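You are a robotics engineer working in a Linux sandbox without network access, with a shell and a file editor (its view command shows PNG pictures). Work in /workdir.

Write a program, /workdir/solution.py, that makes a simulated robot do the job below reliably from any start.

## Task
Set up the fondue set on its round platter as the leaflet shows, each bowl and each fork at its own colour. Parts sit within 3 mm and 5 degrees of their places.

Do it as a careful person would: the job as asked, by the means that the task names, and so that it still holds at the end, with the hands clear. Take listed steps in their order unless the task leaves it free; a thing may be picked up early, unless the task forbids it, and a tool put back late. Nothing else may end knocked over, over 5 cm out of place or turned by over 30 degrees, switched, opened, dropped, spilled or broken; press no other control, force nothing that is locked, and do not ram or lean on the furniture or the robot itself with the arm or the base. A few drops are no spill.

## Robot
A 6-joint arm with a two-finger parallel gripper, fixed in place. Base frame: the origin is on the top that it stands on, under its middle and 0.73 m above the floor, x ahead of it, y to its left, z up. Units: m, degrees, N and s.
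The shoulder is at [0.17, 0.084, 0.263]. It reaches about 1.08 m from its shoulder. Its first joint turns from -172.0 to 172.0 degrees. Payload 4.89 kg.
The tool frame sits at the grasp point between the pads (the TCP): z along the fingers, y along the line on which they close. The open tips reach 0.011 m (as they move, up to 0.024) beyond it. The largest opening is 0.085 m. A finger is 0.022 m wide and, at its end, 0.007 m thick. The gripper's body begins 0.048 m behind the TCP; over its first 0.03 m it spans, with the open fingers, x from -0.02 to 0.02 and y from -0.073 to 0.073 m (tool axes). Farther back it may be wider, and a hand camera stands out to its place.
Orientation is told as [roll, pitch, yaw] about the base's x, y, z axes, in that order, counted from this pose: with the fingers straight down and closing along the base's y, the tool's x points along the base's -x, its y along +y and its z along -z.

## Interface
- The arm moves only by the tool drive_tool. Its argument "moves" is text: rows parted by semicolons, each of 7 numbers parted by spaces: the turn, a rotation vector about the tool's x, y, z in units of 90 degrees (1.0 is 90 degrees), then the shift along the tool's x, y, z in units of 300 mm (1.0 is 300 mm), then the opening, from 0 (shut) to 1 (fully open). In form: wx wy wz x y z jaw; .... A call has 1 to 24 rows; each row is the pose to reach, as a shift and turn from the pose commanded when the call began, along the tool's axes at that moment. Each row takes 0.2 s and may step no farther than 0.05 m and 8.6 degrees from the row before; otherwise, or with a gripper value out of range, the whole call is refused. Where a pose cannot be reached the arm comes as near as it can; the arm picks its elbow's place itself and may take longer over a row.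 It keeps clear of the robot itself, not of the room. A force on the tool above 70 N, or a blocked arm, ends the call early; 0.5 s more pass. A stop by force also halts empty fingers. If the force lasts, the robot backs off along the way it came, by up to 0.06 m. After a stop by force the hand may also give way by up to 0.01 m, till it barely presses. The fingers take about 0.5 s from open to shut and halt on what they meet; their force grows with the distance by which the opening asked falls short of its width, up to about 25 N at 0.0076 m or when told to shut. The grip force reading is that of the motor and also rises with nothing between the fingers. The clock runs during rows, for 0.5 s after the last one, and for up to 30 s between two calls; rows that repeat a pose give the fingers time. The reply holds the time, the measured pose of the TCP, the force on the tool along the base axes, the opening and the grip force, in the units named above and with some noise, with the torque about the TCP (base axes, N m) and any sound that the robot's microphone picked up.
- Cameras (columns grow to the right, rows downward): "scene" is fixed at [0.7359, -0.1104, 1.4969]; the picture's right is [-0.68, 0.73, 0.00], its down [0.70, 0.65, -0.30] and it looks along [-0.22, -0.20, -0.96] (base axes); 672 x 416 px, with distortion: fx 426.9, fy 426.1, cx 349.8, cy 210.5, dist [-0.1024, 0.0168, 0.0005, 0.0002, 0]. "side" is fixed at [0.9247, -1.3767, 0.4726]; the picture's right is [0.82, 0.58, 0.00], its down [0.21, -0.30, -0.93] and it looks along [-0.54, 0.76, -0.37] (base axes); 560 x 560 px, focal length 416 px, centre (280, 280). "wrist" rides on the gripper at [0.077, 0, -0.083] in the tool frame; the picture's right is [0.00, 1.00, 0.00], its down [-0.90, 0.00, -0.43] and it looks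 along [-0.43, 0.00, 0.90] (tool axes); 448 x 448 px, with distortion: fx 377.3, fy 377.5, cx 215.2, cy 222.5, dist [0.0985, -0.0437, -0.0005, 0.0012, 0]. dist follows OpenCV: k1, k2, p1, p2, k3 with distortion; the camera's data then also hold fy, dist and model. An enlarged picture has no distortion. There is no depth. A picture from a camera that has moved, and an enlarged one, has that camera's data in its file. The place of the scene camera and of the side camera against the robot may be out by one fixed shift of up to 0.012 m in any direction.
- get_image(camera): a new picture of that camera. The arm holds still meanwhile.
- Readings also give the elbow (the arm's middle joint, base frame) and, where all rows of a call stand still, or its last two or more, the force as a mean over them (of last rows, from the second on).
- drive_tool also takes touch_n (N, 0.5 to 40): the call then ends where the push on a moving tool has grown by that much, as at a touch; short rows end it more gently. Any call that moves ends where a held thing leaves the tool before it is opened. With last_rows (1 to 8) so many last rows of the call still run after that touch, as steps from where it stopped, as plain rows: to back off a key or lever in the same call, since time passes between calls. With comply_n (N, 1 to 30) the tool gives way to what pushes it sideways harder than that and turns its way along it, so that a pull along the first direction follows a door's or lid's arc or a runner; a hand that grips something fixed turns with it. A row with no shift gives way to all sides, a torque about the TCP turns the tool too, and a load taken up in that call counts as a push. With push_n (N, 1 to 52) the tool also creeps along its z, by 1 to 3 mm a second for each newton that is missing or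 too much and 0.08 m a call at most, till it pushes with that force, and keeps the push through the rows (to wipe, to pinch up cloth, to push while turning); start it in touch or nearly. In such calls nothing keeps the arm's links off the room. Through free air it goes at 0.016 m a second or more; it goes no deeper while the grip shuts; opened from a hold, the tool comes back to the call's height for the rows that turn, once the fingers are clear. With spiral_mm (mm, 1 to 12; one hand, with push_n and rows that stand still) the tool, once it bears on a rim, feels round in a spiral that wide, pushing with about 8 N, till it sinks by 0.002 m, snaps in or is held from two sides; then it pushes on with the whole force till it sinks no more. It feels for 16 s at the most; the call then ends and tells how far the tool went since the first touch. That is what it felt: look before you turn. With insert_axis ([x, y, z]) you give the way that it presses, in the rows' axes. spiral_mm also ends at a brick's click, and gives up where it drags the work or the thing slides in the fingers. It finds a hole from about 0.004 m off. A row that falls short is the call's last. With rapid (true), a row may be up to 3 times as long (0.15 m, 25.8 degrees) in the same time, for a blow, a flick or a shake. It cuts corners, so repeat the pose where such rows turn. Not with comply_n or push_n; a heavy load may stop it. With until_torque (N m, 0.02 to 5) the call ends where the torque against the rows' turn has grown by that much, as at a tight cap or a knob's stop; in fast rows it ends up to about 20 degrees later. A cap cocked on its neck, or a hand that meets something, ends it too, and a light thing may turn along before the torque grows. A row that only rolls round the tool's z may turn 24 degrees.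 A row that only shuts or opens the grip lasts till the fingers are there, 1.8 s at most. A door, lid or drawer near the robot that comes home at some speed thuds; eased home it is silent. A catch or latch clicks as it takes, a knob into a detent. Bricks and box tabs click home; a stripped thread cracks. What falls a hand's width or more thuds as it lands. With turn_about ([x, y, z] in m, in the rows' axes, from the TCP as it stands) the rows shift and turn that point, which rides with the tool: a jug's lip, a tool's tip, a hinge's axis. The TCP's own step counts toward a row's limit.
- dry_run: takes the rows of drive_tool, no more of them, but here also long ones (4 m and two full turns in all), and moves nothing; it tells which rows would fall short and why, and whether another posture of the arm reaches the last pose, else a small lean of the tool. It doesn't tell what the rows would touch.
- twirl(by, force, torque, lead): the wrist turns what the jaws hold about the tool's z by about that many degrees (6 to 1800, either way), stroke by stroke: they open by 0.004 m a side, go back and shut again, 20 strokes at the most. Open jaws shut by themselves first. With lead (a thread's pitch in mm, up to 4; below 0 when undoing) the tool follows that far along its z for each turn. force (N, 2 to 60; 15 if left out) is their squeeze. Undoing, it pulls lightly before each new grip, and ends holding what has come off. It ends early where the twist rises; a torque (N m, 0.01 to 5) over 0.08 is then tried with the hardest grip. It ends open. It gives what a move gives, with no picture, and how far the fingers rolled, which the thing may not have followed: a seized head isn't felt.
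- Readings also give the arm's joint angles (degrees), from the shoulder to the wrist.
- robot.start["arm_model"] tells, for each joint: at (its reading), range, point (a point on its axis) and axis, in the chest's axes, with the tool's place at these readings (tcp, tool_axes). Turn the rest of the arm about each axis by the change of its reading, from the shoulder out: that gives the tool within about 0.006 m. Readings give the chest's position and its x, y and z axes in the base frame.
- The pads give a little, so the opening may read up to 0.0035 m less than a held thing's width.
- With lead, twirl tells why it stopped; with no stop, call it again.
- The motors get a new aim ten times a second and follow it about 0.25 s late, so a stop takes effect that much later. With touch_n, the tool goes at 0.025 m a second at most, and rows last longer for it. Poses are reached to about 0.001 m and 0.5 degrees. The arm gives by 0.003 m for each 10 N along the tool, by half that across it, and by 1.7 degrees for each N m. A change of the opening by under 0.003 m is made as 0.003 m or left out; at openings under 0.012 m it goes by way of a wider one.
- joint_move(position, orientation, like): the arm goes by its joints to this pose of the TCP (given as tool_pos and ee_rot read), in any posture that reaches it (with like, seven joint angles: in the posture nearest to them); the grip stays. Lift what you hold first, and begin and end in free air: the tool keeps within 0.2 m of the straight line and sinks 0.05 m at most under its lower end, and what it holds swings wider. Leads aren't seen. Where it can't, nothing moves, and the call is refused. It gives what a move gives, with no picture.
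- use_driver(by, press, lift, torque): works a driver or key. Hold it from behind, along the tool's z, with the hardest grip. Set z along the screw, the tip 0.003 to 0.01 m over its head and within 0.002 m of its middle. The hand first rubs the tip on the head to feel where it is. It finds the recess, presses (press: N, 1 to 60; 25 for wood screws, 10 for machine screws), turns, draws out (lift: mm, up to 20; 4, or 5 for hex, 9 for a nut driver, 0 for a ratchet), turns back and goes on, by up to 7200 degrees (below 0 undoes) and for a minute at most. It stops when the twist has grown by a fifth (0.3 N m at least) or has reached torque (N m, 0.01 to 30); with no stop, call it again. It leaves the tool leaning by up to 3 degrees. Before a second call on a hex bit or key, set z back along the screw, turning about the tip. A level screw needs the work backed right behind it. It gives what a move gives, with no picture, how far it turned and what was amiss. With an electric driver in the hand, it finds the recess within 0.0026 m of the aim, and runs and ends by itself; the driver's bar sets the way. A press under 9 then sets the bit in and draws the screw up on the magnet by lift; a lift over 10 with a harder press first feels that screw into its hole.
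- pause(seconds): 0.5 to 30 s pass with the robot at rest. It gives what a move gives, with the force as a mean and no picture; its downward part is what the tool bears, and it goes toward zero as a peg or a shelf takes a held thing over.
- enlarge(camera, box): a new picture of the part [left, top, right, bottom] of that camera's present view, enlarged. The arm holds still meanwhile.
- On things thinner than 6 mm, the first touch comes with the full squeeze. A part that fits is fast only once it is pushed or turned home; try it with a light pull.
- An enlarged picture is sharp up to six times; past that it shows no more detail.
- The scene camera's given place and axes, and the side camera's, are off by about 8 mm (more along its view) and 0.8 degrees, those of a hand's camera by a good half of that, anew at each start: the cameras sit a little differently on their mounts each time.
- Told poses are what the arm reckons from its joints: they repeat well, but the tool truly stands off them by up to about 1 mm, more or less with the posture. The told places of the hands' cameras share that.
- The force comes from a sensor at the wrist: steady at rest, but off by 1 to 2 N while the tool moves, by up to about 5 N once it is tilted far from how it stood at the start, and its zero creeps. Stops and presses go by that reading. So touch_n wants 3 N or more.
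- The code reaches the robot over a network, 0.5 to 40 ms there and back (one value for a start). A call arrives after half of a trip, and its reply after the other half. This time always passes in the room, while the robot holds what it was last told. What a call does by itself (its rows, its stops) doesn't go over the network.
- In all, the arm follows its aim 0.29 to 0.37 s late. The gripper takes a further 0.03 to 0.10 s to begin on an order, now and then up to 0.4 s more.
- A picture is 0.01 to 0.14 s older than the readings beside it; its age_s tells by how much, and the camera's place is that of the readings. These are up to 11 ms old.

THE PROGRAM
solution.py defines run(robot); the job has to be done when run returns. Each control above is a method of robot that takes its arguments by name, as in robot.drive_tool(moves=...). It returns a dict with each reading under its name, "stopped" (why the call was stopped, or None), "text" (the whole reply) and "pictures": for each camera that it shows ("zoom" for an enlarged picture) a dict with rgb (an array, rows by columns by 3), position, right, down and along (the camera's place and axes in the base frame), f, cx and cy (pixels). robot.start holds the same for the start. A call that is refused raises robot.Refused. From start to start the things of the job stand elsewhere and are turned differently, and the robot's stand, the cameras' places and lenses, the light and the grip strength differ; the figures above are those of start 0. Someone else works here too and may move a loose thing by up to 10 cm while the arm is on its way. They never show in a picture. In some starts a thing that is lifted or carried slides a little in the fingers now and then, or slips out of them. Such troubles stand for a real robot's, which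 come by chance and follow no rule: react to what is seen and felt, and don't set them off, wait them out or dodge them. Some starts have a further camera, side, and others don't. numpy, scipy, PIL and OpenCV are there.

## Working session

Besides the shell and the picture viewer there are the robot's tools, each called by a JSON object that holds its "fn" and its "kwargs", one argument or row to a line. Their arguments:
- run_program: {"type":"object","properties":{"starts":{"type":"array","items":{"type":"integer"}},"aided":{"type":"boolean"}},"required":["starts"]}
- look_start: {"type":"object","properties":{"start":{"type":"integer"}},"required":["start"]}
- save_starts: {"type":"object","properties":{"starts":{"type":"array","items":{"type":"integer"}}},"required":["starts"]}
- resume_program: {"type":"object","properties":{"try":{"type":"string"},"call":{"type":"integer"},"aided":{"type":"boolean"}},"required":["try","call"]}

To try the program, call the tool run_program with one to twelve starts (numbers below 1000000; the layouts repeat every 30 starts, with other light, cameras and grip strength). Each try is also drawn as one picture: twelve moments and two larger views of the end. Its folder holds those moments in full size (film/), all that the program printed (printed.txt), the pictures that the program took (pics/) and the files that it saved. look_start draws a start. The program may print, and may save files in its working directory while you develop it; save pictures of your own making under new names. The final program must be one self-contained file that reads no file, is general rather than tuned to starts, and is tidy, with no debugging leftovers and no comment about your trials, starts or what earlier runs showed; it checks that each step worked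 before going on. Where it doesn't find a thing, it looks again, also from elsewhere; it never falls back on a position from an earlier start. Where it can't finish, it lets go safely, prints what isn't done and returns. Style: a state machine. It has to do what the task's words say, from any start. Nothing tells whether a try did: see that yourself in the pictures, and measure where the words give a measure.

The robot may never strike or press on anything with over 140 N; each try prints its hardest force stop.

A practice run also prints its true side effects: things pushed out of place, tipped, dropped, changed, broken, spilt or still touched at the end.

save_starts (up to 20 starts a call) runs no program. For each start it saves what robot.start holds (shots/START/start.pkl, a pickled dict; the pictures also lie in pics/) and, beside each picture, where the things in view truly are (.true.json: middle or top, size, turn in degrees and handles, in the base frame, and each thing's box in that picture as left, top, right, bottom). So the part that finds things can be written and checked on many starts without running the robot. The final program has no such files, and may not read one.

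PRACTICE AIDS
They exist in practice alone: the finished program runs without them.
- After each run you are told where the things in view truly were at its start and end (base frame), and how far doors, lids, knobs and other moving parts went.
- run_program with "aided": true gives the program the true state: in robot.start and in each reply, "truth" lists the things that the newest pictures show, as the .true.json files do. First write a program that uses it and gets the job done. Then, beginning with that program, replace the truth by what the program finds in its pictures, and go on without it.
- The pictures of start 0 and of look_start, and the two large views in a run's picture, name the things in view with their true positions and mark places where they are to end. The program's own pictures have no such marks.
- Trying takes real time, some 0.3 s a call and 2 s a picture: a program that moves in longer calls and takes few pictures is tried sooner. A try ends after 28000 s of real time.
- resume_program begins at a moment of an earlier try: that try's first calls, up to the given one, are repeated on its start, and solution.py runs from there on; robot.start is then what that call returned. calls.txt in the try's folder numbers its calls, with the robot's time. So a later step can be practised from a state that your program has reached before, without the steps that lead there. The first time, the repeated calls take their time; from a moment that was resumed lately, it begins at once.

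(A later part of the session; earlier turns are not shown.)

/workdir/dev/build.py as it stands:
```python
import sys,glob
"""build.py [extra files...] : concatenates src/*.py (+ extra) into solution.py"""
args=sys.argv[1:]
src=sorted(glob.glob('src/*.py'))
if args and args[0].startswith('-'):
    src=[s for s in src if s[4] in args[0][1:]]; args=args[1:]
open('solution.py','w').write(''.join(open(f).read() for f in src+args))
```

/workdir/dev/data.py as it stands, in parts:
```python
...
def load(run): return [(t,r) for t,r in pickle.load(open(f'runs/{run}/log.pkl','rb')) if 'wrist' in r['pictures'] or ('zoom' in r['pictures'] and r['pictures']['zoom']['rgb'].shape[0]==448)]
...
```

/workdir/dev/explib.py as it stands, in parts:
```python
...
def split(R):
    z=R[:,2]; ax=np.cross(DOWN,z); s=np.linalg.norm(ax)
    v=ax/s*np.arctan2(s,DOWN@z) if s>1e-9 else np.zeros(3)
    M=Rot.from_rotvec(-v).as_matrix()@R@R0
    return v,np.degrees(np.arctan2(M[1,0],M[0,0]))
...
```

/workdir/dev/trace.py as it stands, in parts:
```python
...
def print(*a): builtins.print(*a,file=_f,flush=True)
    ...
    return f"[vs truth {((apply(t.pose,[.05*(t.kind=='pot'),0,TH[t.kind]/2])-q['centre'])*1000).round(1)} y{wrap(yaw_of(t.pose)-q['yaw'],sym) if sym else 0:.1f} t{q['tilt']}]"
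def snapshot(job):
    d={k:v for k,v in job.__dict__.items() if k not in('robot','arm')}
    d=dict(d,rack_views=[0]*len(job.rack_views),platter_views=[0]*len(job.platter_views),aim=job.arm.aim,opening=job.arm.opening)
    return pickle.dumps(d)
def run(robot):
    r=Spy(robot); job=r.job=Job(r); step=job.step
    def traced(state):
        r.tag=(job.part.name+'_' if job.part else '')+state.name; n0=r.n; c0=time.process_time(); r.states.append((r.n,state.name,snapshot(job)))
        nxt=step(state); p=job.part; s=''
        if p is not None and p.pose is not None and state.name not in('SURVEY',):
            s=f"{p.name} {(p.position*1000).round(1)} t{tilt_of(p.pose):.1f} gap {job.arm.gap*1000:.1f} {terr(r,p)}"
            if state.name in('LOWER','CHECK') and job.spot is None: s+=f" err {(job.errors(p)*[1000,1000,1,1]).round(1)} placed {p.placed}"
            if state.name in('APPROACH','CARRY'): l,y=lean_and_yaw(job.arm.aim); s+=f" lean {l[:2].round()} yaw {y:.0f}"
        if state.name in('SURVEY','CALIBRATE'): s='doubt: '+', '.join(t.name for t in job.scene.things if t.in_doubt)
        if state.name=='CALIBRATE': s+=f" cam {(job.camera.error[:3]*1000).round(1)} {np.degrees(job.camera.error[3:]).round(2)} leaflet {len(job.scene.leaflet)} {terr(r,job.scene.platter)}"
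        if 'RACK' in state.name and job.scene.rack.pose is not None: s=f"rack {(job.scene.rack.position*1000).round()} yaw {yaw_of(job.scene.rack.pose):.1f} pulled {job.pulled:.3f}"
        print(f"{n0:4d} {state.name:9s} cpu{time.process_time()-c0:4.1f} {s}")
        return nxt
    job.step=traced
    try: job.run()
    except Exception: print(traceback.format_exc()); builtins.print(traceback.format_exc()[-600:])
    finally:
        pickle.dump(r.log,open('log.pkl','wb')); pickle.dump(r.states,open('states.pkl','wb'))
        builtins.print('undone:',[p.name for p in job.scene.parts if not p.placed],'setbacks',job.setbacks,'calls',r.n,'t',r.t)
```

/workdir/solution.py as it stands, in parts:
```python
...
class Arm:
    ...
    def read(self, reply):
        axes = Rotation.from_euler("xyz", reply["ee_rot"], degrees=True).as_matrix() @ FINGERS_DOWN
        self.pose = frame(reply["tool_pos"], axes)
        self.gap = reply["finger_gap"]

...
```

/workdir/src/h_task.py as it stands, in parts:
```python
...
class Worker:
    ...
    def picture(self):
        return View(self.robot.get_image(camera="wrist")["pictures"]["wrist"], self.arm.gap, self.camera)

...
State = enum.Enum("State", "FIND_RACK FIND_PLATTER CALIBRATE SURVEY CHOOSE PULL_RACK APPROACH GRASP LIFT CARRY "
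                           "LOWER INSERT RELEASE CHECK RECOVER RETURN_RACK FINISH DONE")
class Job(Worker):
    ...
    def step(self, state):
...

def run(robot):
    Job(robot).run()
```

{"fn": "run_program", "kwargs": {
  "starts": [60,62],
  "aided": true
}}

```text
start 60: the program ran to its end; ended at 0 s after 0 calls; force stops 0; side effects: none; picture: runs/018_start60/film.png
truly, at the start (base frame, m): fondue platter middle [0.288, -0.479, 0.041], turned 90.0 degrees; spirit burner middle [0.443, -0.263, 0.023], turned 90.0 degrees; burner top middle [0.355, -0.263, 0.02], turned 90.0 degrees; iron pot stand middle [0.417, -0.749, 0.052], turned 99.0 degrees; fondue pot middle [0.181, -0.881, 0.049], turned -97.0 degrees; splash ring middle [0.468, -0.934, 0.022], turned -90.0 degrees; red sauce bowl middle [0.355, -0.111, 0.026], turned 90.0 degrees; red fondue fork middle [0.247, -0.17, 0.123], turned 90.0 degrees; yellow sauce bowl middle [0.518, -0.206, 0.018], turned -88.0 degrees; yellow fondue fork middle [0.247, -0.05, 0.123], turned 90.0 degrees; green sauce bowl middle [0.355, -0.035, 0.026], turned 90.0 degrees; green fondue fork middle [0.247, -0.25, 0.123], turned 90.0 degrees; blue sauce bowl middle [0.518, -0.02, 0.018], turned -174.0 degrees; blue fondue fork middle [0.247, -0.09, 0.123], turned 90.0 degrees; white sauce bowl middle [0.443, -0.111, 0.026], turned 90.0 degrees; white fondue fork middle [0.247, -0.13, 0.123], turned 90.0 degrees
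truly, at the end (base frame, m): fondue platter middle [0.288, -0.479, 0.041], turned 90.0 degrees; spirit burner middle [0.443, -0.263, 0.023], turned 90.0 degrees; burner top middle [0.355, -0.263, 0.02], turned 90.0 degrees; iron pot stand middle [0.417, -0.749, 0.052], turned 99.0 degrees; fondue pot middle [0.181, -0.881, 0.049], turned -97.0 degrees; splash ring middle [0.468, -0.934, 0.022], turned -90.0 degrees; red sauce bowl middle [0.355, -0.111, 0.026], turned 90.0 degrees; red fondue fork middle [0.247, -0.17, 0.123], turned 90.0 degrees; yellow sauce bowl middle [0.518, -0.206, 0.018], turned -88.0 degrees; yellow fondue fork middle [0.247, -0.05, 0.123], turned 90.0 degrees; green sauce bowl middle [0.355, -0.035, 0.026], turned 90.0 degrees; green fondue fork middle [0.247, -0.25, 0.123], turned 90.0 degrees; blue sauce bowl middle [0.518, -0.02, 0.018], turned -174.0 degrees; blue fondue fork middle [0.247, -0.09, 0.123], turned 90.0 degrees; white sauce bowl middle [0.443, -0.111, 0.026], turned 90.0 degrees; white fondue fork middle [0.247, -0.13, 0.123], turned 90.0 degrees
~~~^^
  File "solution.py", line 1271, in run
    state = self.step(state)
  File "solution.py", line 1722, in traced
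    r.tag=(job.part.name+'_' if job.part else '')+state.name; n0=r.n; c0=time.process_time(); r.states.append((r.n,state.name,snapshot(job)))
                                                                                                                              ~~~~~~~~^^^^^
  File "solution.py", line 1718, in snapshot
    return pickle.dumps(d)
           ~~~~~~~~~~~~^^^
_pickle.PicklingError: Can't pickle <class '<run_path>.Scene'>: import of module '<run_path>' failed

undone: ['burner', 'top', 'red bowl', 'purple bowl', 'white bowl', 'blue bowl', 'yellow bowl', 'green bowl', 'stand', 'pot', 'ring', 'red fork', 'purple fork', 'white fork', 'blue fork', 'yellow fork', 'green fork'] setbacks 0 calls 0 t 0

start 62: the program ran to its end; ended at 0 s after 0 calls; force stops 0; side effects: none; picture: runs/018_start62/film.png
truly, at the start (base frame, m): fondue platter middle [0.254, -0.482, 0.041], turned 86.0 degrees; spirit burner middle [0.394, -0.196, 0.023], turned 170.0 degrees; burner top middle [0.307, -0.264, 0.02], turned 90.0 degrees; iron pot stand middle [0.365, -0.739, 0.052], turned 92.0 degrees; fondue pot middle [0.135, -0.859, 0.05], turned 118.0 degrees; splash ring middle [0.384, -0.917, 0.022], turned 160.0 degrees; red sauce bowl middle [0.307, -0.112, 0.026], turned 90.0 degrees; red fondue fork middle [0.2, -0.17, 0.123], turned 90.0 degrees; yellow sauce bowl middle [0.497, -0.21, 0.018], turned 55.0 degrees; yellow fondue fork middle [0.199, -0.05, 0.123], turned 90.0 degrees; green sauce bowl middle [0.265, -0.013, 0.026], turned 139.0 degrees; green fondue fork middle [0.2, -0.25, 0.123], turned 90.0 degrees; blue sauce bowl middle [0.384, -0.041, 0.026], turned 89.0 degrees; blue fondue fork middle [0.199, -0.09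, 0.123], turned 90.0 degrees; white sauce bowl middle [0.395, -0.112, 0.026], turned 90.0 degrees; white fondue fork middle [0.2, -0.13, 0.123], turned 90.0 degrees
truly, at the end (base frame, m): fondue platter middle [0.254, -0.482, 0.041], turned 86.0 degrees; spirit burner middle [0.394, -0.196, 0.023], turned 170.0 degrees; burner top middle [0.307, -0.264, 0.02], turned 90.0 degrees; iron pot stand middle [0.365, -0.739, 0.052], turned 92.0 degrees; fondue pot middle [0.135, -0.859, 0.05], turned 118.0 degrees; splash ring middle [0.384, -0.917, 0.022], turned 160.0 degrees; red sauce bowl middle [0.307, -0.112, 0.026], turned 90.0 degrees; red fondue fork middle [0.2, -0.17, 0.123], turned 90.0 degrees; yellow sauce bowl middle [0.497, -0.21, 0.018], turned 55.0 degrees; yellow fondue fork middle [0.199, -0.05, 0.123], turned 90.0 degrees; green sauce bowl middle [0.265, -0.013, 0.026], turned 139.0 degrees; green fondue fork middle [0.2, -0.25, 0.123], turned 90.0 degrees; blue sauce bowl middle [0.384, -0.041, 0.026], turned 89.0 degrees; blue fondue fork middle [0.199, -0.09, 0.123], turned 90.0 degrees; white sauce bowl middle [0.395, -0.112, 0.026], turned 90.0 degrees; white fondue fork middle [0.2, -0.13, 0.123], turned 90.0 degrees
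~~~^^
  File "solution.py", line 1271, in run
    state = self.step(state)
  File "solution.py", line 1722, in traced
    r.tag=(job.part.name+'_' if job.part else '')+state.name; n0=r.n; c0=time.process_time(); r.states.append((r.n,state.name,snapshot(job)))
                                                                                                                              ~~~~~~~~^^^^^
  File "solution.py", line 1718, in snapshot
    return pickle.dumps(d)
           ~~~~~~~~~~~~^^^
_pickle.PicklingError: Can't pickle <class '<run_path>.Scene'>: import of module '<run_path>' failed

undone: ['burner', 'top', 'red bowl', 'purple bowl', 'white bowl', 'blue bowl', 'yellow bowl', 'green bowl', 'stand', 'pot', 'ring', 'red fork', 'purple fork', 'white fork', 'blue fork', 'yellow fork', 'green fork'] setbacks 0 calls 0 t 0
```

```bash
cd /workdir; python3 - <<'E'
s=open('dev/trace.py').read()
a=s.index('def snapshot'); b=s.index('def run(robot)')
s=s[:a]+'''def snapshot(job):
    d={k:v for k,v in job.__dict__.items() if k not in('robot','arm','scene','camera','part','rack_views','platter_views')}
    return pickle.dumps(dict(job=d,things=[dict(t.__dict__) for t in job.scene.things],leaflet=job.scene.leaflet,camera=dict(job.camera.__dict__),part=job.part and job.part.name,aim=job.arm.aim,opening=job.arm.opening,nviews=(len(job.rack_views),len(job.platter_views))))
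def restore(job,blob):
    d=pickle.loads(blob); job.__dict__.update(d['job']); job.scene.leaflet=d['leaflet']; job.camera.__dict__.update(d['camera']); job.arm.aim=d['aim']; job.arm.opening=d['opening']
    for t,q in zip(job.scene.things,d['things']):
        t.__dict__.update(q)
        if t.name==d['part']: job.part=t
    v=job.picture(); job.rack_views=[v]*d['nviews'][0]; job.platter_views=[v]*d['nviews'][1]
RESUME=None
'''+s[b:]
s=s.replace("    try: job.run()\n","""    try:
        if RESUME:
            r.n=RESUME[0]; restore(job,RESUME[2]); state=State[RESUME[1]]
            while state is not State.DONE and r.n<RESUME[0]+RESUME[3]: state=job.step(state)
        else: job.run()
""")
open('dev/trace.py','w').write(s)
open('dev/resume.py','w').write('''"""resume.py RUN CALL [STATE] [maxcalls]: builds solution.py that goes on from the state that began after CALL calls"""
import sys,pickle,os
run,call=sys.argv[1],int(sys.argv[2])
c=[s for s in pickle.load(open(f'runs/{run}/states.pkl','rb')) if s[0]==call and (len(sys.argv)<4 or s[1]==sys.argv[3])][0]
os.system('python3 dev/build.py dev/trace.py')
open('solution.py','a').write(f"RESUME={(*c,int(sys.argv[4]) if len(sys.argv)>4 else 9999)!r}\\n"); print(c[:2])
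''')
E
python3 dev/build.py dev/trace.py; wc -l solution.py
```

```text
1748 solution.py
```

{"fn": "run_program", "kwargs": {
  "starts": [60,62],
  "aided": true
}}

```text
start 60: the program ran to its end; ended at 0 s after 0 calls; force stops 0; side effects: none; picture: runs/019_start60/film.png
truly, at the start (base frame, m): fondue platter middle [0.288, -0.479, 0.041], turned 90.0 degrees; spirit burner middle [0.443, -0.263, 0.023], turned 90.0 degrees; burner top middle [0.355, -0.263, 0.02], turned 90.0 degrees; iron pot stand middle [0.417, -0.749, 0.052], turned 99.0 degrees; fondue pot middle [0.181, -0.881, 0.049], turned -97.0 degrees; splash ring middle [0.468, -0.934, 0.022], turned -90.0 degrees; red sauce bowl middle [0.355, -0.111, 0.026], turned 90.0 degrees; red fondue fork middle [0.247, -0.17, 0.123], turned 90.0 degrees; yellow sauce bowl middle [0.518, -0.206, 0.018], turned -88.0 degrees; yellow fondue fork middle [0.247, -0.05, 0.123], turned 90.0 degrees; green sauce bowl middle [0.355, -0.035, 0.026], turned 90.0 degrees; green fondue fork middle [0.247, -0.25, 0.123], turned 90.0 degrees; blue sauce bowl middle [0.518, -0.02, 0.018], turned -174.0 degrees; blue fondue fork middle [0.247, -0.09, 0.123], turned 90.0 degrees; white sauce bowl middle [0.443, -0.111, 0.026], turned 90.0 degrees; white fondue fork middle [0.247, -0.13, 0.123], turned 90.0 degrees
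truly, at the end (base frame, m): fondue platter middle [0.288, -0.479, 0.041], turned 90.0 degrees; spirit burner middle [0.443, -0.263, 0.023], turned 90.0 degrees; burner top middle [0.355, -0.263, 0.02], turned 90.0 degrees; iron pot stand middle [0.417, -0.749, 0.052], turned 99.0 degrees; fondue pot middle [0.181, -0.881, 0.049], turned -97.0 degrees; splash ring middle [0.468, -0.934, 0.022], turned -90.0 degrees; red sauce bowl middle [0.355, -0.111, 0.026], turned 90.0 degrees; red fondue fork middle [0.247, -0.17, 0.123], turned 90.0 degrees; yellow sauce bowl middle [0.518, -0.206, 0.018], turned -88.0 degrees; yellow fondue fork middle [0.247, -0.05, 0.123], turned 90.0 degrees; green sauce bowl middle [0.355, -0.035, 0.026], turned 90.0 degrees; green fondue fork middle [0.247, -0.25, 0.123], turned 90.0 degrees; blue sauce bowl middle [0.518, -0.02, 0.018], turned -174.0 degrees; blue fondue fork middle [0.247, -0.09, 0.123], turned 90.0 degrees; white sauce bowl middle [0.443, -0.111, 0.026], turned 90.0 degrees; white fondue fork middle [0.247, -0.13, 0.123], turned 90.0 degrees
eturn pickle.dumps(dict(job=d,things=[dict(t.__dict__) for t in job.scene.things],leaflet=job.scene.leaflet,camera=dict(job.camera.__dict__),part=job.part and job.part.name,aim=job.arm.aim,opening=job.arm.opening,nviews=(len(job.rack_views),len(job.platter_views))))
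           ~~~~~~~~~~~~^^^^^^^^^^^^^^^^^^^^^^^^^^^^^^^^^^^^^^^^^^^^^^^^^^^^^^^^^^^^^^^^^^^^^^^^^^^^^^^^^^^^^^^^^^^^^^^^^^^^^^^^^^^^^^^^^^^^^^^^^^^^^^^^^^^^^^^^^^^^^^^^^^^^^^^^^^^^^^^^^^^^^^^^^^^^^^^^^^^^^^^^^^^^^^^^^^^^^^^^^^^^^^^^^^^^^^^^^^^^^^^^^^^^^^^^^^^^^^^^^^^^^^^^
AttributeError: Can't get local object 'run.<locals>.traced'

undone: ['burner', 'top', 'red bowl', 'purple bowl', 'white bowl', 'blue bowl', 'yellow bowl', 'green bowl', 'stand', 'pot', 'ring', 'red fork', 'purple fork', 'white fork', 'blue fork', 'yellow fork', 'green fork'] setbacks 0 calls 0 t 0

start 62: the program ran to its end; ended at 0 s after 0 calls; force stops 0; side effects: none; picture: runs/019_start62/film.png
truly, at the start (base frame, m): fondue platter middle [0.254, -0.482, 0.041], turned 86.0 degrees; spirit burner middle [0.394, -0.196, 0.023], turned 170.0 degrees; burner top middle [0.307, -0.264, 0.02], turned 90.0 degrees; iron pot stand middle [0.365, -0.739, 0.052], turned 92.0 degrees; fondue pot middle [0.135, -0.859, 0.05], turned 118.0 degrees; splash ring middle [0.384, -0.917, 0.022], turned 160.0 degrees; red sauce bowl middle [0.307, -0.112, 0.026], turned 90.0 degrees; red fondue fork middle [0.2, -0.17, 0.123], turned 90.0 degrees; yellow sauce bowl middle [0.497, -0.21, 0.018], turned 55.0 degrees; yellow fondue fork middle [0.199, -0.05, 0.123], turned 90.0 degrees; green sauce bowl middle [0.265, -0.013, 0.026], turned 139.0 degrees; green fondue fork middle [0.2, -0.25, 0.123], turned 90.0 degrees; blue sauce bowl middle [0.384, -0.041, 0.026], turned 89.0 degrees; blue fondue fork middle [0.199, -0.09, 0.123], turned 90.0 degrees; white sauce bowl middle [0.395, -0.112, 0.026], turned 90.0 degrees; white fondue fork middle [0.2, -0.13, 0.123], turned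 90.0 degrees
truly, at the end (base frame, m): fondue platter middle [0.254, -0.482, 0.041], turned 86.0 degrees; spirit burner middle [0.394, -0.196, 0.023], turned 170.0 degrees; burner top middle [0.307, -0.264, 0.02], turned 90.0 degrees; iron pot stand middle [0.365, -0.739, 0.052], turned 92.0 degrees; fondue pot middle [0.135, -0.859, 0.05], turned 118.0 degrees; splash ring middle [0.384, -0.917, 0.022], turned 160.0 degrees; red sauce bowl middle [0.307, -0.112, 0.026], turned 90.0 degrees; red fondue fork middle [0.2, -0.17, 0.123], turned 90.0 degrees; yellow sauce bowl middle [0.497, -0.21, 0.018], turned 55.0 degrees; yellow fondue fork middle [0.199, -0.05, 0.123], turned 90.0 degrees; green sauce bowl middle [0.265, -0.013, 0.026], turned 139.0 degrees; green fondue fork middle [0.2, -0.25, 0.123], turned 90.0 degrees; blue sauce bowl middle [0.384, -0.041, 0.026], turned 89.0 degrees; blue fondue fork middle [0.199, -0.09, 0.123], turned 90.0 degrees; white sauce bowl middle [0.395, -0.112, 0.026], turned 90.0 degrees; white fondue fork middle [0.2, -0.13, 0.123], turned 90.0 degrees
eturn pickle.dumps(dict(job=d,things=[dict(t.__dict__) for t in job.scene.things],leaflet=job.scene.leaflet,camera=dict(job.camera.__dict__),part=job.part and job.part.name,aim=job.arm.aim,opening=job.arm.opening,nviews=(len(job.rack_views),len(job.platter_views))))
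           ~~~~~~~~~~~~^^^^^^^^^^^^^^^^^^^^^^^^^^^^^^^^^^^^^^^^^^^^^^^^^^^^^^^^^^^^^^^^^^^^^^^^^^^^^^^^^^^^^^^^^^^^^^^^^^^^^^^^^^^^^^^^^^^^^^^^^^^^^^^^^^^^^^^^^^^^^^^^^^^^^^^^^^^^^^^^^^^^^^^^^^^^^^^^^^^^^^^^^^^^^^^^^^^^^^^^^^^^^^^^^^^^^^^^^^^^^^^^^^^^^^^^^^^^^^^^^^^^^^^^
AttributeError: Can't get local object 'run.<locals>.traced'

undone: ['burner', 'top', 'red bowl', 'purple bowl', 'white bowl', 'blue bowl', 'yellow bowl', 'green bowl', 'stand', 'pot', 'ring', 'red fork', 'purple fork', 'white fork', 'blue fork', 'yellow fork', 'green fork'] setbacks 0 calls 0 t 0
```

```bash
cd /workdir; sed -i "s/if k not in('robot','arm',/if k not in('step','robot','arm',/" dev/trace.py; python3 dev/build.py dev/trace.py
cat > tmp/fake.py <<'E'
import pickle,runpy,os,numpy as np
os.chdir('/workdir/tmp'); G=runpy.run_path('/workdir/solution.py')
from scipy.spatial.transform import Rotation as R
class F:
    class Refused(Exception): pass
    def __init__(s): s.start=pickle.load(open('/workdir/shots/0/start.pkl','rb')); s.T=G['Arm'](s).pose
    def drive_tool(s,moves,**k):
        r=[float(x) for x in moves.split(';')[-1].split()]; s.T=s.T@G['frame'](np.array(r[3:6])*.3,G['rotation'](np.array(r[:3])*90))
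        return dict(s.start,pictures={},tool_pos=s.T[:3,3],ee_rot=R.from_matrix(s.T[:3,:3]@G['FINGERS_DOWN']).as_euler('xyz',degrees=True),finger_gap=r[6]*.085)
    def get_image(s,camera): return s.start
G['run'](F())
E
timeout 200 python3 tmp/fake.py; cat tmp/trace.txt | head -30
```

```text
undone: ['burner', 'top', 'red bowl', 'purple bowl', 'white bowl', 'blue bowl', 'yellow bowl', 'green bowl', 'stand', 'pot', 'ring', 'red fork', 'purple fork', 'white fork', 'blue fork', 'yellow fork', 'green fork'] setbacks 0 calls 13 t 0.0
Giving up: the forks' rack was not found
   0 FIND_RACK cpu 3.2 
  11 RETURN_RACK cpu 0.0 
Not done: the burner is not in its place; the top is not in its place; the red bowl is not in its place; the purple bowl is not in its place; the white bowl is not in its place; the blue bowl is not in its place; the yellow bowl is not in its place; the green bowl is not in its place; the stand is not in its place; the pot is not in its place; the ring is not in its place; the red fork is not in its place; the purple fork is not in its place; the white fork is not in its place; the blue fork is not in its place; the yellow fork is not in its place; the green fork is not in its place
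  11 FINISH    cpu 0.0 
```

{"fn": "run_program", "kwargs": {
  "starts": [60,62],
  "aided": true
}}

```text
start 60: the program ran to its end; ended at 587 s after 380 calls; force stops 0; side effects: none; picture: runs/020_start60/film.png
truly, at the start (base frame, m): fondue platter middle [0.288, -0.479, 0.041], turned 90.0 degrees; spirit burner middle [0.443, -0.263, 0.023], turned 90.0 degrees; burner top middle [0.355, -0.263, 0.02], turned 90.0 degrees; iron pot stand middle [0.417, -0.749, 0.052], turned 99.0 degrees; fondue pot middle [0.181, -0.881, 0.049], turned -97.0 degrees; splash ring middle [0.468, -0.934, 0.022], turned -90.0 degrees; red sauce bowl middle [0.355, -0.111, 0.026], turned 90.0 degrees; red fondue fork middle [0.247, -0.17, 0.123], turned 90.0 degrees; yellow sauce bowl middle [0.518, -0.206, 0.018], turned -88.0 degrees; yellow fondue fork middle [0.247, -0.05, 0.123], turned 90.0 degrees; green sauce bowl middle [0.355, -0.035, 0.026], turned 90.0 degrees; green fondue fork middle [0.247, -0.25, 0.123], turned 90.0 degrees; blue sauce bowl middle [0.518, -0.02, 0.018], turned -174.0 degrees; blue fondue fork middle [0.247, -0.09, 0.123], turned 90.0 degrees; white sauce bowl middle [0.443, -0.111, 0.026], turned 90.0 degrees; white fondue fork middle [0.247, -0.13, 0.123], turned 90.0 degrees
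truly, at the end (base frame, m): fondue platter middle [0.288, -0.48, 0.041], turned 90.0 degrees; spirit burner middle [0.288, -0.48, 0.037], turned 74.0 degrees; burner top middle [0.288, -0.479, 0.057], turned 90.0 degrees; iron pot stand middle [0.288, -0.48, 0.066], turned 90.0 degrees; fondue pot middle [0.181, -0.881, 0.049], turned -97.0 degrees; splash ring middle [0.468, -0.934, 0.022], turned -90.0 degrees; red sauce bowl middle [0.18, -0.48, 0.04], turned 45.0 degrees; red fondue fork middle [0.248, -0.166, 0.123], turned 88.0 degrees; yellow sauce bowl middle [0.234, -0.386, 0.04], turned -88.0 degrees; yellow fondue fork middle [0.251, -0.045, 0.123], turned 89.0 degrees; green sauce bowl middle [0.341, -0.386, 0.04], turned 90.0 degrees; green fondue fork middle [0.246, -0.246, 0.123], turned 89.0 degrees; blue sauce bowl middle [0.395, -0.48, 0.04], turned 156.0 degrees; blue fondue fork middle [0.25, -0.086, 0.123], turned 89.0 degrees; white sauce bowl middle [0.342, -0.573, 0.04], turned 120.0 degrees; white fondue fork middle [0.249, -0.126, 0.123], turned 89.0 degrees
undone: ['stand', 'pot', 'ring', 'red fork', 'purple fork', 'white fork', 'blue fork', 'yellow fork', 'green fork'] setbacks 7 calls 380 t 587.0

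start 62: the program ran to its end; ended at 422 s after 289 calls; force stops 0; side effects: none; picture: runs/020_start62/film.png
truly, at the start (base frame, m): fondue platter middle [0.254, -0.482, 0.041], turned 86.0 degrees; spirit burner middle [0.394, -0.196, 0.023], turned 170.0 degrees; burner top middle [0.307, -0.264, 0.02], turned 90.0 degrees; iron pot stand middle [0.365, -0.739, 0.052], turned 92.0 degrees; fondue pot middle [0.135, -0.859, 0.05], turned 118.0 degrees; splash ring middle [0.384, -0.917, 0.022], turned 160.0 degrees; red sauce bowl middle [0.307, -0.112, 0.026], turned 90.0 degrees; red fondue fork middle [0.2, -0.17, 0.123], turned 90.0 degrees; yellow sauce bowl middle [0.497, -0.21, 0.018], turned 55.0 degrees; yellow fondue fork middle [0.199, -0.05, 0.123], turned 90.0 degrees; green sauce bowl middle [0.265, -0.013, 0.026], turned 139.0 degrees; green fondue fork middle [0.2, -0.25, 0.123], turned 90.0 degrees; blue sauce bowl middle [0.384, -0.041, 0.026], turned 89.0 degrees; blue fondue fork middle [0.199, -0.09, 0.123], turned 90.0 degrees; white sauce bowl middle [0.395, -0.112, 0.026], turned 90.0 degrees; white fondue fork middle [0.2, -0.13, 0.123], turned 90.0 degrees
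truly, at the end (base frame, m): fondue platter middle [0.254, -0.482, 0.041], turned 86.0 degrees; spirit burner middle [0.254, -0.482, 0.037], turned 168.0 degrees; burner top middle [0.254, -0.483, 0.057], turned 87.0 degrees; iron pot stand middle [0.365, -0.739, 0.052], turned 92.0 degrees; fondue pot middle [0.135, -0.859, 0.05], turned 118.0 degrees; splash ring middle [0.384, -0.917, 0.022], turned 160.0 degrees; red sauce bowl middle [0.147, -0.476, 0.04], turned 11.0 degrees; red fondue fork middle [0.195, -0.171, 0.123], turned 91.0 degrees; yellow sauce bowl middle [0.206, -0.385, 0.04], turned 22.0 degrees; yellow fondue fork middle [0.189, -0.051, 0.123], turned 91.0 degrees; green sauce bowl middle [0.256, -0.013, 0.026], turned 140.0 degrees; green fondue fork middle [0.196, -0.252, 0.123], turned 91.0 degrees; blue sauce bowl middle [0.362, -0.489, 0.04], turned 56.0 degrees; blue fondue fork middle [0.19, -0.091, 0.123], turned 91.0 degrees; white sauce bowl middle [0.303, -0.579, 0.04], turned 132.0 degrees; white fondue fork middle [0.194, -0.131, 0.123], turned 91.0 degrees
undone: ['green bowl', 'stand', 'pot', 'ring', 'red fork', 'purple fork', 'white fork', 'blue fork', 'yellow fork', 'green fork'] setbacks 7 calls 289 t 422.1
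```

```bash
cd /workdir; cut -c1-190 runs/020_start60/trace.txt | grep -v " LIFT \| GRASP \| RELEASE \| CHOOSE "; echo; grep -v " LIFT \| GRASP \| RELEASE \| CHOOSE " runs/020_start62/trace.txt | cut -c1-190 | tail -32
```

```text
   0 FIND_RACK cpu 0.9 rack [ 247. -141.    1.] yaw -0.1 pulled 0.000
   7 FIND_PLATTER cpu 1.1 
   9 CALIBRATE cpu22.1 doubt: stand, pot, ring cam [-0.9 -2.1  2.1] [-0.31 -0.73 -0.5 ] leaflet 132 [vs truth [ 1.1  0.3 -0. ] y0.2 t0]
  20 SURVEY    cpu 8.4 doubt: 
  25 SURVEY    cpu 0.0 doubt: 
  25 APPROACH  cpu 0.4 yellow bowl [ 518.2 -205.8    0.4] t0.0 gap 69.8 [vs truth [0.2 0.2 0.4] y0.0 t0] lean [-0. -0.] yaw 45
  34 CARRY     cpu 0.2 yellow bowl [ 487.7 -363.6   78.8] t0.3 gap 56.6 [vs truth [ 0.6  0.3 -0.2] y0.0 t0] lean [-0.  0.] yaw 45
  37 LOWER     cpu 0.2 yellow bowl [ 488.6 -364.2   -0.1] t0.1 gap 56.6 [vs truth [ 0.6  0.8 -0.1] y0.0 t0]
  44 CHECK     cpu 0.1 yellow bowl [ 488.5 -364.     0. ] t0.0 gap 71.0 [vs truth [0.5 1.  0. ] y0.0 t0]
  45 APPROACH  cpu 0.4 blue bowl [517.9 -19.4   0.5] t0.0 gap 71.0 [vs truth [-0.1  0.6  0.5] y0.0 t0] lean [0. 0.] yaw 45
  54 CARRY     cpu 0.2 blue bowl [ 489.2 -457.4   79.5] t0.6 gap 57.3 [vs truth [ 1.   1.5 -0.5] y0.0 t0] lean [-0.  0.] yaw 45
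  57 LOWER     cpu 0.2 blue bowl [ 487.6 -458.    -0.3] t0.2 gap 57.3 [vs truth [ 0.5  1.  -0.3] y0.0 t0]
  64 CHECK     cpu 0.1 blue bowl [ 487.4 -457.9    0.1] t0.0 gap 70.6 [vs truth [0.4 1.1 0.1] y0.0 t0]
  65 PULL_RACK cpu 0.1 rack [ 298. -148.   -0.] yaw 0.3 pulled 0.050
  74 SURVEY    cpu 0.7 doubt: 
  78 SURVEY    cpu 0.0 doubt: 
  78 APPROACH  cpu 0.4 burner [ 492.7 -262.4    9. ] t0.0 gap 70.6 [vs truth [0.7 0.6 1. ] y0.0 t0] lean [ 4. 14.] yaw -15
  87 CARRY     cpu 0.4 burner [ 289.3 -478.8  101.8] t0.2 gap 57.7 [vs truth [1.3 1.3 0.8] y0.0 t0] lean [ 7. 13.] yaw -30
  90 LOWER     cpu 0.4 burner [ 289.4 -478.7   22.9] t0.3 gap 57.3 [vs truth [1.4 1.2 0.9] y0.0 t0] err [0.3 1.  0.3 0. ] placed False
  97 CHECK     cpu 0.2 burner [ 289.6 -478.6   23. ] t0.0 gap 70.6 [vs truth [1.6 1.4 1. ] y0.0 t0] err [0.4 1.2 0.  0. ] placed True
  98 APPROACH  cpu 0.5 top [ 405.2 -262.6    8.7] t0.0 gap 46.4 [vs truth [1.2 0.4 0.2] y0.2 t0] lean [22. 13.] yaw -60
 107 CARRY     cpu 0.3 top [ 289.2 -478.8  125.7] t0.3 gap 30.0 [vs truth [1.1 1.2 0.2] y0.1 t0] lean [22. 13.] yaw -60
 110 LOWER     cpu 0.3 top [ 289.3 -478.8   45.9] t0.2 gap 30.0 [vs truth [1.3 0.2 0.4] y0.1 t0] err [0.1 0.3 0.2 0. ] placed False
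 117 CHECK     cpu 0.2 top [ 289.3 -478.8   45.6] t0.0 gap 45.6 [vs truth [1.3 0.2 0.1] y0.1 t0] err [0.2 0.  0.  0. ] placed True
 118 APPROACH  cpu 0.4 white bowl [ 492.5 -110.     8.8] t0.0 gap 71.0 [vs truth [0.5 1.  0.8] y0.0 t0] lean [ 7. 13.] yaw -30
 127 CARRY     cpu 0.4 white bowl [ 346.  -572.5  100.6] t2.2 gap 58.1 [vs truth [ 2.3  0.5 -1.4] y0.0 t0] lean [-0. 15.] yaw 0
 130 LOWER     cpu 0.3 white bowl [ 342.8 -572.    21.8] t0.3 gap 58.1 [vs truth [ 0.8  0.9 -0.2] y0.0 t0] err [0.3 0.2 0.3 0. ] placed False
 137 CHECK     cpu 0.2 white bowl [ 342.6 -572.2   23. ] t0.0 gap 69.8 [vs truth [0.6 0.8 1. ] y0.0 t0] err [0.4 1.  0.  0. ] placed True
 138 APPROACH  cpu 0.4 yellow bowl [ 488.6 -364.     0.3] t0.0 gap 69.8 [vs truth [0.6 1.  0.3] y0.0 t0] lean [ 0. -0.] yaw 0
 147 CARRY     cpu 0.3 yellow bowl [ 234.6 -386.5  102.7] t1.8 gap 58.1 [vs truth [ 1.2  0.6 -0.4] y0.0 t0] lean [-0.  0.] yaw 0
 150 LOWER     cpu 0.4 yellow bowl [ 233.4 -385.2   23.3] t2.0 gap 58.1 [vs truth [0.  0.9 1.2] y0.0 t0] err [0.6 1.2 2.  0. ] placed False
 157 CHECK     cpu 0.2 yellow bowl [ 234.2 -385.3   22.6] t0.0 gap 69.8 [vs truth [0.2 0.7 0.6] y0.0 t0] err [0.4 0.6 0.  0. ] placed True
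 158 APPROACH  cpu 0.5 blue bowl [ 487.9 -457.8    0.1] t0.0 gap 69.8 [vs truth [0.9 1.2 0.1] y0.0 t0] lean [0. 0.] yaw -15
 167 CARRY     cpu 0.3 blue bowl [ 396.6 -478.2  102. ] t0.3 gap 57.3 [vs truth [ 1.7  0.7 -1. ] y0.0 t1] lean [0. 0.] yaw -45
 170 LOWER     cpu 0.3 blue bowl [ 396.5 -479.3   21.8] t0.2 gap 57.7 [vs truth [ 1.4  0.8 -0.2] y0.0 t0] err [0.5 0.1 0.2 0. ] placed False
 177 CHECK     cpu 0.2 blue bowl [ 396.1 -479.3   21.7] t0.0 gap 70.6 [vs truth [ 1.1  0.7 -0.3] y0.0 t0] err [0.6 0.3 0.  0. ] placed True
 178 APPROACH  cpu 0.2 purple bowl [ 404.9 -186.4    7.4] t0.0 gap 70.6  lean [25. 25.] yaw -45
 187 CARRY     cpu 0.4 purple bowl [ 234.9 -572.9  101.5] t0.1 gap 56.6  lean [25. 25.] yaw -45
 190 LOWER     cpu 0.3 purple bowl [ 235.6 -572.1   22.3] t0.3 gap 56.6  err [0.3 0.2 0.3 0. ] placed False
 197 CHECK     cpu 0.2 purple bowl [ 235.6 -572.4   22.4] t0.0 gap 71.0  err [0.4 0.5 0.  0. ] placed True
 198 APPROACH  cpu 0.2 red bowl [ 403.9 -110.     6.3] t0.0 gap 70.6 [vs truth [-0.1  1.  -1.7] y0.0 t0] lean [17. 30.] yaw -30
 207 CARRY     cpu 0.3 red bowl [ 181.1 -478.8  102.1] t0.2 gap 58.1 [vs truth [1.2 0.3 0.1] y0.0 t0] lean [34.  9.] yaw -75
 210 LOWER     cpu 0.3 red bowl [ 180.8 -479.9   22.6] t0.3 gap 58.1 [vs truth [0.8 0.1 0.6] y0.0 t0] err [0.8 0.6 0.3 0. ] placed False
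 217 CHECK     cpu 0.2 red bowl [ 181.  -480.1   22.3] t0.0 gap 69.8 [vs truth [ 1.  -0.1  0.3] y0.0 t0] err [0.9 0.3 0.  0. ] placed True
 218 APPROACH  cpu 0.5 green bowl [403.7 -34.    6.2] t0.0 gap 69.8 [vs truth [-0.3  1.  -1.8] y0.0 t0] lean [ 9. 34.] yaw -15
 227 CARRY     cpu 0.3 green bowl [ 342.4 -385.4  101.9] t0.2 gap 56.2 [vs truth [ 1.5  0.6 -0.1] y0.0 t0] lean [ 9. 34.] yaw -15
 230 LOWER     cpu 0.4 green bowl [ 341.9 -385.1   22.4] t0.2 gap 56.2 [vs truth [0.9 0.9 0.4] y0.0 t0] err [0.9 0.4 0.2 0. ] placed False
 237 CHECK     cpu 0.2 green bowl [ 342.1 -385.    22.2] t0.0 gap 70.6 [vs truth [1.1 1.  0.2] y0.0 t0] err [0.7 0.2 0.  0. ] placed True
 238 PULL_RACK cpu 0.1 rack [ 383. -148.   -0.] yaw 0.4 pulled 0.135
 248 SURVEY    cpu 0.2 doubt: 
 252 SURVEY    cpu 0.0 doubt: 
 252 APPROACH  cpu 0.8 stand [ 418.2 -748.     8. ] t0.0 gap 34.3 [vs truth [ 1.2  1.  -0. ] y0.5 t0] lean [-0. -0.] yaw -36
 265 CARRY     cpu 0.4 stand [ 289.2 -478.4  102.2] t0.3 gap 14.8 [vs truth [0.2 1.8 0.2] y1.0 t1] lean [-0. -1.] yaw -45
 268 LOWER     cpu 0.4 stand [ 288.7 -478.7   22.5] t0.2 gap 14.8 [vs truth [0.8 1.2 0.5] y-0.0 t0] err [0.1 0.5 0.2 0. ] placed False
CHECK: the stand is not where it was seen
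 275 CHECK     cpu 0.7 stand [ 288.9 -478.8   22. ] t0.0 gap 34.3 [vs truth [0.9 1.2 0. ] y0.0 t0] err [0.1 0.1 0.  0.2] placed False
 279 RECOVER   cpu 0.0 stand [ 288.9 -478.8   22. ] t0.0 gap 34.3 [vs truth [0.9 1.2 0. ] y0.0 t0]
 283 SURVEY    cpu 1.3 doubt: top
 287 SURVEY    cpu 1.4 doubt: top
 291 SURVEY    cpu 1.4 doubt: top
 295 SURVEY    cpu 0.0 doubt: 
 295 SURVEY    cpu 0.0 doubt: 
APPROACH: the stand is not where it was seen
 295 APPROACH  cpu 0.6 stand [ 289.3 -478.6   23. ] t0.0 gap 34.3 [vs truth [1.3 1.4 1. ] y-0.2 t0] lean [6. 8.] yaw -39
 299 RECOVER   cpu 0.0 stand [ 289.3 -478.6   23. ] t0.0 gap 34.3 [vs truth [1.3 1.4 1. ] y-0.2 t0]
 303 SURVEY    cpu 2.8 doubt: top
 307 SURVEY    cpu 0.0 doubt: 
 307 SURVEY    cpu 0.0 doubt: 
APPROACH: the stand is not where it was seen
 307 APPROACH  cpu 0.5 stand [ 289.2 -478.6   22.9] t0.0 gap 34.3 [vs truth [1.2 1.4 0.9] y-0.2 t0] lean [6. 8.] yaw -39
 311 RECOVER   cpu 0.0 stand [ 289.2 -478.6   22.9] t0.0 gap 34.3 [vs truth [1.2 1.4 0.9] y-0.2 t0]
 315 SURVEY    cpu 3.0 doubt: top
 319 SURVEY    cpu 0.0 doubt: 
 319 SURVEY    cpu 0.0 doubt: 
APPROACH: the stand is not where it was seen
 319 APPROACH  cpu 0.6 stand [ 289.1 -478.7   22.9] t0.0 gap 34.3 [vs truth [1.1 1.3 0.9] y-0.2 t0] lean [6. 8.] yaw -39
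 323 RECOVER   cpu 0.0 stand [ 289.1 -478.7   22.9] t0.0 gap 34.3 [vs truth [1.1 1.3 0.9] y-0.2 t0]
 327 SURVEY    cpu 3.2 doubt: top
 331 SURVEY    cpu 0.0 doubt: 
 331 SURVEY    cpu 0.0 doubt: 
APPROACH: the stand is not where it was seen
 331 APPROACH  cpu 0.5 stand [ 289.2 -478.7   23. ] t0.0 gap 34.3 [vs truth [1.2 1.3 1. ] y-0.0 t0] lean [6. 8.] yaw -39
 335 RECOVER   cpu 0.0 stand [ 289.2 -478.7   23. ] t0.0 gap 34.3 [vs truth [1.2 1.3 1. ] y-0.0 t0]
 339 SURVEY    cpu 2.9 doubt: top
 343 SURVEY    cpu 0.0 doubt: 
 343 SURVEY    cpu 0.0 doubt: 
APPROACH: the stand is not where it was seen
 343 APPROACH  cpu 0.6 stand [ 289.3 -478.9   22.7] t0.0 gap 34.3 [vs truth [1.3 1.1 0.7] y-0.2 t0] lean [6. 8.] yaw -39
 347 RECOVER   cpu 0.0 stand [ 289.3 -478.9   22.7] t0.0 gap 34.3 [vs truth [1.3 1.1 0.7] y-0.2 t0]
 351 SURVEY    cpu 3.0 doubt: top
 355 SURVEY    cpu 0.0 doubt: 
 355 SURVEY    cpu 0.0 doubt: 
APPROACH: the stand is not where it was seen
 355 APPROACH  cpu 0.6 stand [ 289.2 -478.9   22.7] t0.0 gap 34.3 [vs truth [1.2 1.1 0.7] y-0.0 t0] lean [6. 8.] yaw -39
 359 RECOVER   cpu 0.0 stand [ 289.2 -478.9   22.7] t0.0 gap 34.3 [vs truth [1.2 1.1 0.7] y-0.0 t0]
 363 SURVEY    cpu 2.8 doubt: top
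 367 SURVEY    cpu 0.0 doubt: 
 367 SURVEY    cpu 0.0 doubt: 
Giving up: the stand could not be set in its place
 367 RETURN_RACK cpu 0.2 rack [ 248. -145.    0.] yaw -1.0 pulled -0.002
Not done: the stand is not in its place; the pot is not in its place; the ring is not in its place; the red fork is not in its place; the purple fork is not in its place; the white fork is n
 378 FINISH    cpu 0.0 

 214 RECOVER   cpu 0.0 green bowl [ 313.8 -389.2   21.7] t0.0 gap 70.4 [vs truth [ -45.2 -378.2   13.7] y0.0 t0]
 218 SURVEY    cpu 1.0 doubt: 
 222 SURVEY    cpu 0.0 doubt: 
APPROACH: the green bowl is not where it was seen
 222 APPROACH  cpu 0.4 green bowl [ 311.7 -389.6   21.4] t0.0 gap 70.4 [vs truth [ -47.3 -378.6   13.4] y0.0 t0] lean [11. 11.] yaw -45
 225 RECOVER   cpu 0.0 green bowl [ 311.7 -389.6   21.4] t0.0 gap 70.4 [vs truth [ -47.3 -378.6   13.4] y0.0 t0]
 229 SURVEY    cpu 1.0 doubt: 
 233 SURVEY    cpu 0.0 doubt: 
APPROACH: the green bowl is not where it was seen
 233 APPROACH  cpu 0.4 green bowl [ 309.1 -390.6   21.3] t0.0 gap 70.4 [vs truth [ -49.9 -379.6   13.3] y0.0 t0] lean [11. 11.] yaw -45
 236 RECOVER   cpu 0.0 green bowl [ 309.1 -390.6   21.3] t0.0 gap 70.4 [vs truth [ -49.9 -379.6   13.3] y0.0 t0]
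 240 SURVEY    cpu 1.0 doubt: 
 244 SURVEY    cpu 0.0 doubt: 
APPROACH: the green bowl is not where it was seen
 244 APPROACH  cpu 0.4 green bowl [ 311.4 -390.9   21.2] t0.0 gap 70.4 [vs truth [ -47.6 -379.9   13.2] y0.0 t0] lean [11. 11.] yaw -45
 247 RECOVER   cpu 0.0 green bowl [ 311.4 -390.9   21.2] t0.0 gap 70.4 [vs truth [ -47.6 -379.9   13.2] y0.0 t0]
 251 SURVEY    cpu 1.0 doubt: 
 255 SURVEY    cpu 0.0 doubt: 
APPROACH: the green bowl is not where it was seen
 255 APPROACH  cpu 0.4 green bowl [ 311.8 -391.3   21.3] t0.0 gap 70.4 [vs truth [ -47.2 -380.3   13.3] y0.0 t0] lean [11. 11.] yaw -45
 258 RECOVER   cpu 0.0 green bowl [ 311.8 -391.3   21.3] t0.0 gap 70.4 [vs truth [ -47.2 -380.3   13.3] y0.0 t0]
 262 SURVEY    cpu 1.0 doubt: 
 266 SURVEY    cpu 0.0 doubt: 
APPROACH: the green bowl is not where it was seen
 266 APPROACH  cpu 0.4 green bowl [ 309.6 -389.9   21.2] t0.0 gap 70.4 [vs truth [ -49.4 -378.9   13.2] y0.0 t0] lean [11. 11.] yaw -45
 269 RECOVER   cpu 0.0 green bowl [ 309.6 -389.9   21.2] t0.0 gap 70.4 [vs truth [ -49.4 -378.9   13.2] y0.0 t0]
 273 SURVEY    cpu 1.0 doubt: 
 277 SURVEY    cpu 0.0 doubt: 
Giving up: the green bowl could not be set in its place
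 277 RETURN_RACK cpu 0.2 rack [ 193. -150.    0.] yaw 1.2 pulled -0.005
Not done: the green bowl is not in its place; the stand is not in its place; the pot is not in its place; the ring is not in its place; the red fork is not in its place; the purple fork is n
 287 FINISH    cpu 0.0 
```

```bash
cd /workdir; grep -v " LIFT \| GRASP \| RELEASE \| CHOOSE " runs/020_start62/trace.txt | cut -c1-190 | head -62 | grep -v " CARRY \| LOWER "; ls -la runs/020_start6?/ | head -30
```

```text
   0 FIND_RACK cpu 0.9 rack [ 200. -150.   -0.] yaw 0.2 pulled 0.000
   7 FIND_PLATTER cpu 1.3 
   9 CALIBRATE cpu19.5 doubt: stand, pot, ring cam [ 2.  -1.5 -3.4] [-0.22  0.04  0.08] leaflet 108 [vs truth [ 0.7  1.2 -0.6] y0.6 t0]
  20 SURVEY    cpu 7.1 doubt: 
  24 SURVEY    cpu 0.0 doubt: 
  24 APPROACH  cpu 0.4 yellow bowl [ 496.6 -208.8   -0.4] t0.0 gap 70.1 [vs truth [-0.4  1.2 -0.4] y0.0 t0] lean [-0. -0.] yaw -135
  43 CHECK     cpu 0.1 yellow bowl [ 454.7 -366.1   -0.9] t0.0 gap 70.7 [vs truth [-0.3  0.9 -0.9] y0.0 t0]
  44 PULL_RACK cpu 0.1 rack [ 298. -148.    0.] yaw 0.2 pulled 0.098
  55 SURVEY    cpu 0.8 doubt: 
  59 SURVEY    cpu 0.0 doubt: 
  59 APPROACH  cpu 0.3 burner [ 491.  -191.3    8.8] t0.0 gap 70.7 [vs truth [-0.   0.7  0.8] y0.0 t0] lean [21. 13.] yaw -59
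  78 CHECK     cpu 0.2 burner [ 254.5 -480.8   22.9] t0.0 gap 70.7 [vs truth [0.5 1.2 0.9] y0.0 t0] err [0.  1.2 0.  0. ] placed True
  79 APPROACH  cpu 0.6 top [ 405.2 -260.9    8.2] t0.0 gap 45.4 [vs truth [ 0.2  1.1 -0.3] y0.0 t0] lean [24.  7.] yaw -74
  98 CHECK     cpu 0.2 top [ 254.5 -481.6   45.2] t0.0 gap 46.1 [vs truth [ 0.5  1.4 -0.3] y-0.2 t0] err [0.8 0.1 0.  0. ] placed True
  99 APPROACH  cpu 0.2 white bowl [ 490.6 -106.9    7.5] t0.0 gap 70.1 [vs truth [-0.4  1.1 -0.5] y0.0 t0] lean [10. 11.] yaw -44
 118 CHECK     cpu 0.2 white bowl [ 303.3 -578.1   22.1] t0.0 gap 70.1 [vs truth [0.3 0.9 0.1] y0.0 t0] err [0.8 0.2 0.  0. ] placed True
 119 APPROACH  cpu 0.4 blue bowl [478.3 -35.6   7.7] t0.0 gap 70.1 [vs truth [ 0.3  1.4 -0.3] y0.0 t0] lean [ 7. 13.] yaw -29
 138 CHECK     cpu 0.2 blue bowl [ 361.6 -487.9   21.3] t0.0 gap 70.1 [vs truth [-0.4  1.1 -0.7] y0.0 t0] err [0.6 0.6 0.  0. ] placed True
 139 APPROACH  cpu 1.1 yellow bowl [ 454.6 -366.3   -0.6] t0.0 gap 70.1 [vs truth [-0.4  0.7 -0.6] y0.0 t0] lean [ 0. -0.] yaw -75
 158 CHECK     cpu 0.2 yellow bowl [ 206.1 -384.    21. ] t0.0 gap 70.1 [vs truth [ 0.1  1.  -1. ] y0.0 t0] err [0.4 0.8 0.  0. ] placed True
 159 APPROACH  cpu 0.3 purple bowl [ 403.9 -184.6    7.2] t0.0 gap 70.1  lean [24. 25.] yaw -44
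 179 CHECK     cpu 0.2 purple bowl [ 194.6 -571.1   21.7] t0.0 gap 70.7  err [0.2 0.1 0.  0. ] placed True
 180 APPROACH  cpu 0.4 red bowl [ 402.2 -107.9    6.1] t0.0 gap 70.4 [vs truth [-0.8  1.1 -1.9] y0.0 t0] lean [ 8. 34.] yaw -14
 199 CHECK     cpu 0.2 red bowl [ 146.8 -474.4   21.9] t0.0 gap 70.4 [vs truth [-0.2  1.6 -0.1] y0.0 t0] err [0.3 0.  0.  0. ] placed True
APPROACH: the green bowl is not where it was seen
 200 APPROACH  cpu 0.7 green bowl [ 314.7 -393.5   25.9] t27.0 gap 70.4 [vs truth [ -44.  -374.3   15.9] y0.0 t0] lean [7. 9.] yaw -77
 203 RECOVER   cpu 0.0 green bowl [ 314.7 -393.5   25.9] t27.0 gap 70.4 [vs truth [ -44.  -374.3   15.9] y0.0 t0]
 207 SURVEY    cpu 0.9 doubt: 
 211 SURVEY    cpu 0.0 doubt: 
APPROACH: the green bowl is not where it was seen
 211 APPROACH  cpu 0.4 green bowl [ 313.8 -389.2   21.7] t0.0 gap 70.4 [vs truth [ -45.2 -378.2   13.7] y0.0 t0] lean [11. 11.] yaw -45
 214 RECOVER   cpu 0.0 green bowl [ 313.8 -389.2   21.7] t0.0 gap 70.4 [vs truth [ -45.2 -378.2   13.7] y0.0 t0]
 218 SURVEY    cpu 1.0 doubt: 
 222 SURVEY    cpu 0.0 doubt: 
APPROACH: the green bowl is not where it was seen
 222 APPROACH  cpu 0.4 green bowl [ 311.7 -389.6   21.4] t0.0 gap 70.4 [vs truth [ -47.3 -378.6   13.4] y0.0 t0] lean [11. 11.] yaw -45
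 225 RECOVER   cpu 0.0 green bowl [ 311.7 -389.6   21.4] t0.0 gap 70.4 [vs truth [ -47.3 -378.6   13.4] y0.0 t0]
 229 SURVEY    cpu 1.0 doubt: 
 233 SURVEY    cpu 0.0 doubt: 
APPROACH: the green bowl is not where it was seen
 233 APPROACH  cpu 0.4 green bowl [ 309.1 -390.6   21.3] t0.0 gap 70.4 [vs truth [ -49.9 -379.6   13.3] y0.0 t0] lean [11. 11.] yaw -45
 236 RECOVER   cpu 0.0 green bowl [ 309.1 -390.6   21.3] t0.0 gap 70.4 [vs truth [ -49.9 -379.6   13.3] y0.0 t0]
 240 SURVEY    cpu 1.0 doubt: 
 244 SURVEY    cpu 0.0 doubt: 
APPROACH: the green bowl is not where it was seen
 244 APPROACH  cpu 0.4 green bowl [ 311.4 -390.9   21.2] t0.0 gap 70.4 [vs truth [ -47.6 -379.9   13.2] y0.0 t0] lean [11. 11.] yaw -45
runs/020_start60/:
total 85604
drwxr-xr-x  4 agent agent     4096 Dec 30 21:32 .
drwxr-xr-x 31 agent agent     4096 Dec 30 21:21 ..
-rw-r--r--  1 agent agent     8445 Jan  1  1970 calls.txt
drwxr-xr-x  2 agent agent     4096 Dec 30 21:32 film
-rw-r--r--  1 agent agent  1424241 Jan  1  1970 film.png
-rw-r--r--  1 agent agent 84727776 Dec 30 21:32 log.pkl
drwxr-xr-x  2 agent agent    12288 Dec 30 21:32 pics
-rw-r--r--  1 agent agent      145 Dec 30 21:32 printed.txt
-rw-r--r--  1 agent agent    87308 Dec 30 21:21 solution.py
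-rw-r--r--  1 agent agent  1355433 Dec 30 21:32 states.pkl
-rw-r--r--  1 agent agent    14199 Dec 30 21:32 trace.txt

runs/020_start62/:
total 62096
drwxr-xr-x  4 agent agent     4096 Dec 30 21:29 .
drwxr-xr-x 31 agent agent     4096 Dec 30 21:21 ..
-rw-r--r--  1 agent agent     6383 Jan  1  1970 calls.txt
drwxr-xr-x  2 agent agent     4096 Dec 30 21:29 film
-rw-r--r--  1 agent agent  1373736 Jan  1  1970 film.png
-rw-r--r--  1 agent agent 61125036 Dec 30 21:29 log.pkl
drwxr-xr-x  2 agent agent    12288 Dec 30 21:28 pics
-rw-r--r--  1 agent agent      159 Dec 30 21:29 printed.txt
-rw-r--r--  1 agent agent    87308 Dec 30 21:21 solution.py
-rw-r--r--  1 agent agent   941557 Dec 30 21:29 states.pkl
-rw-r--r--  1 agent agent    11691 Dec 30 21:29 trace.txt
```

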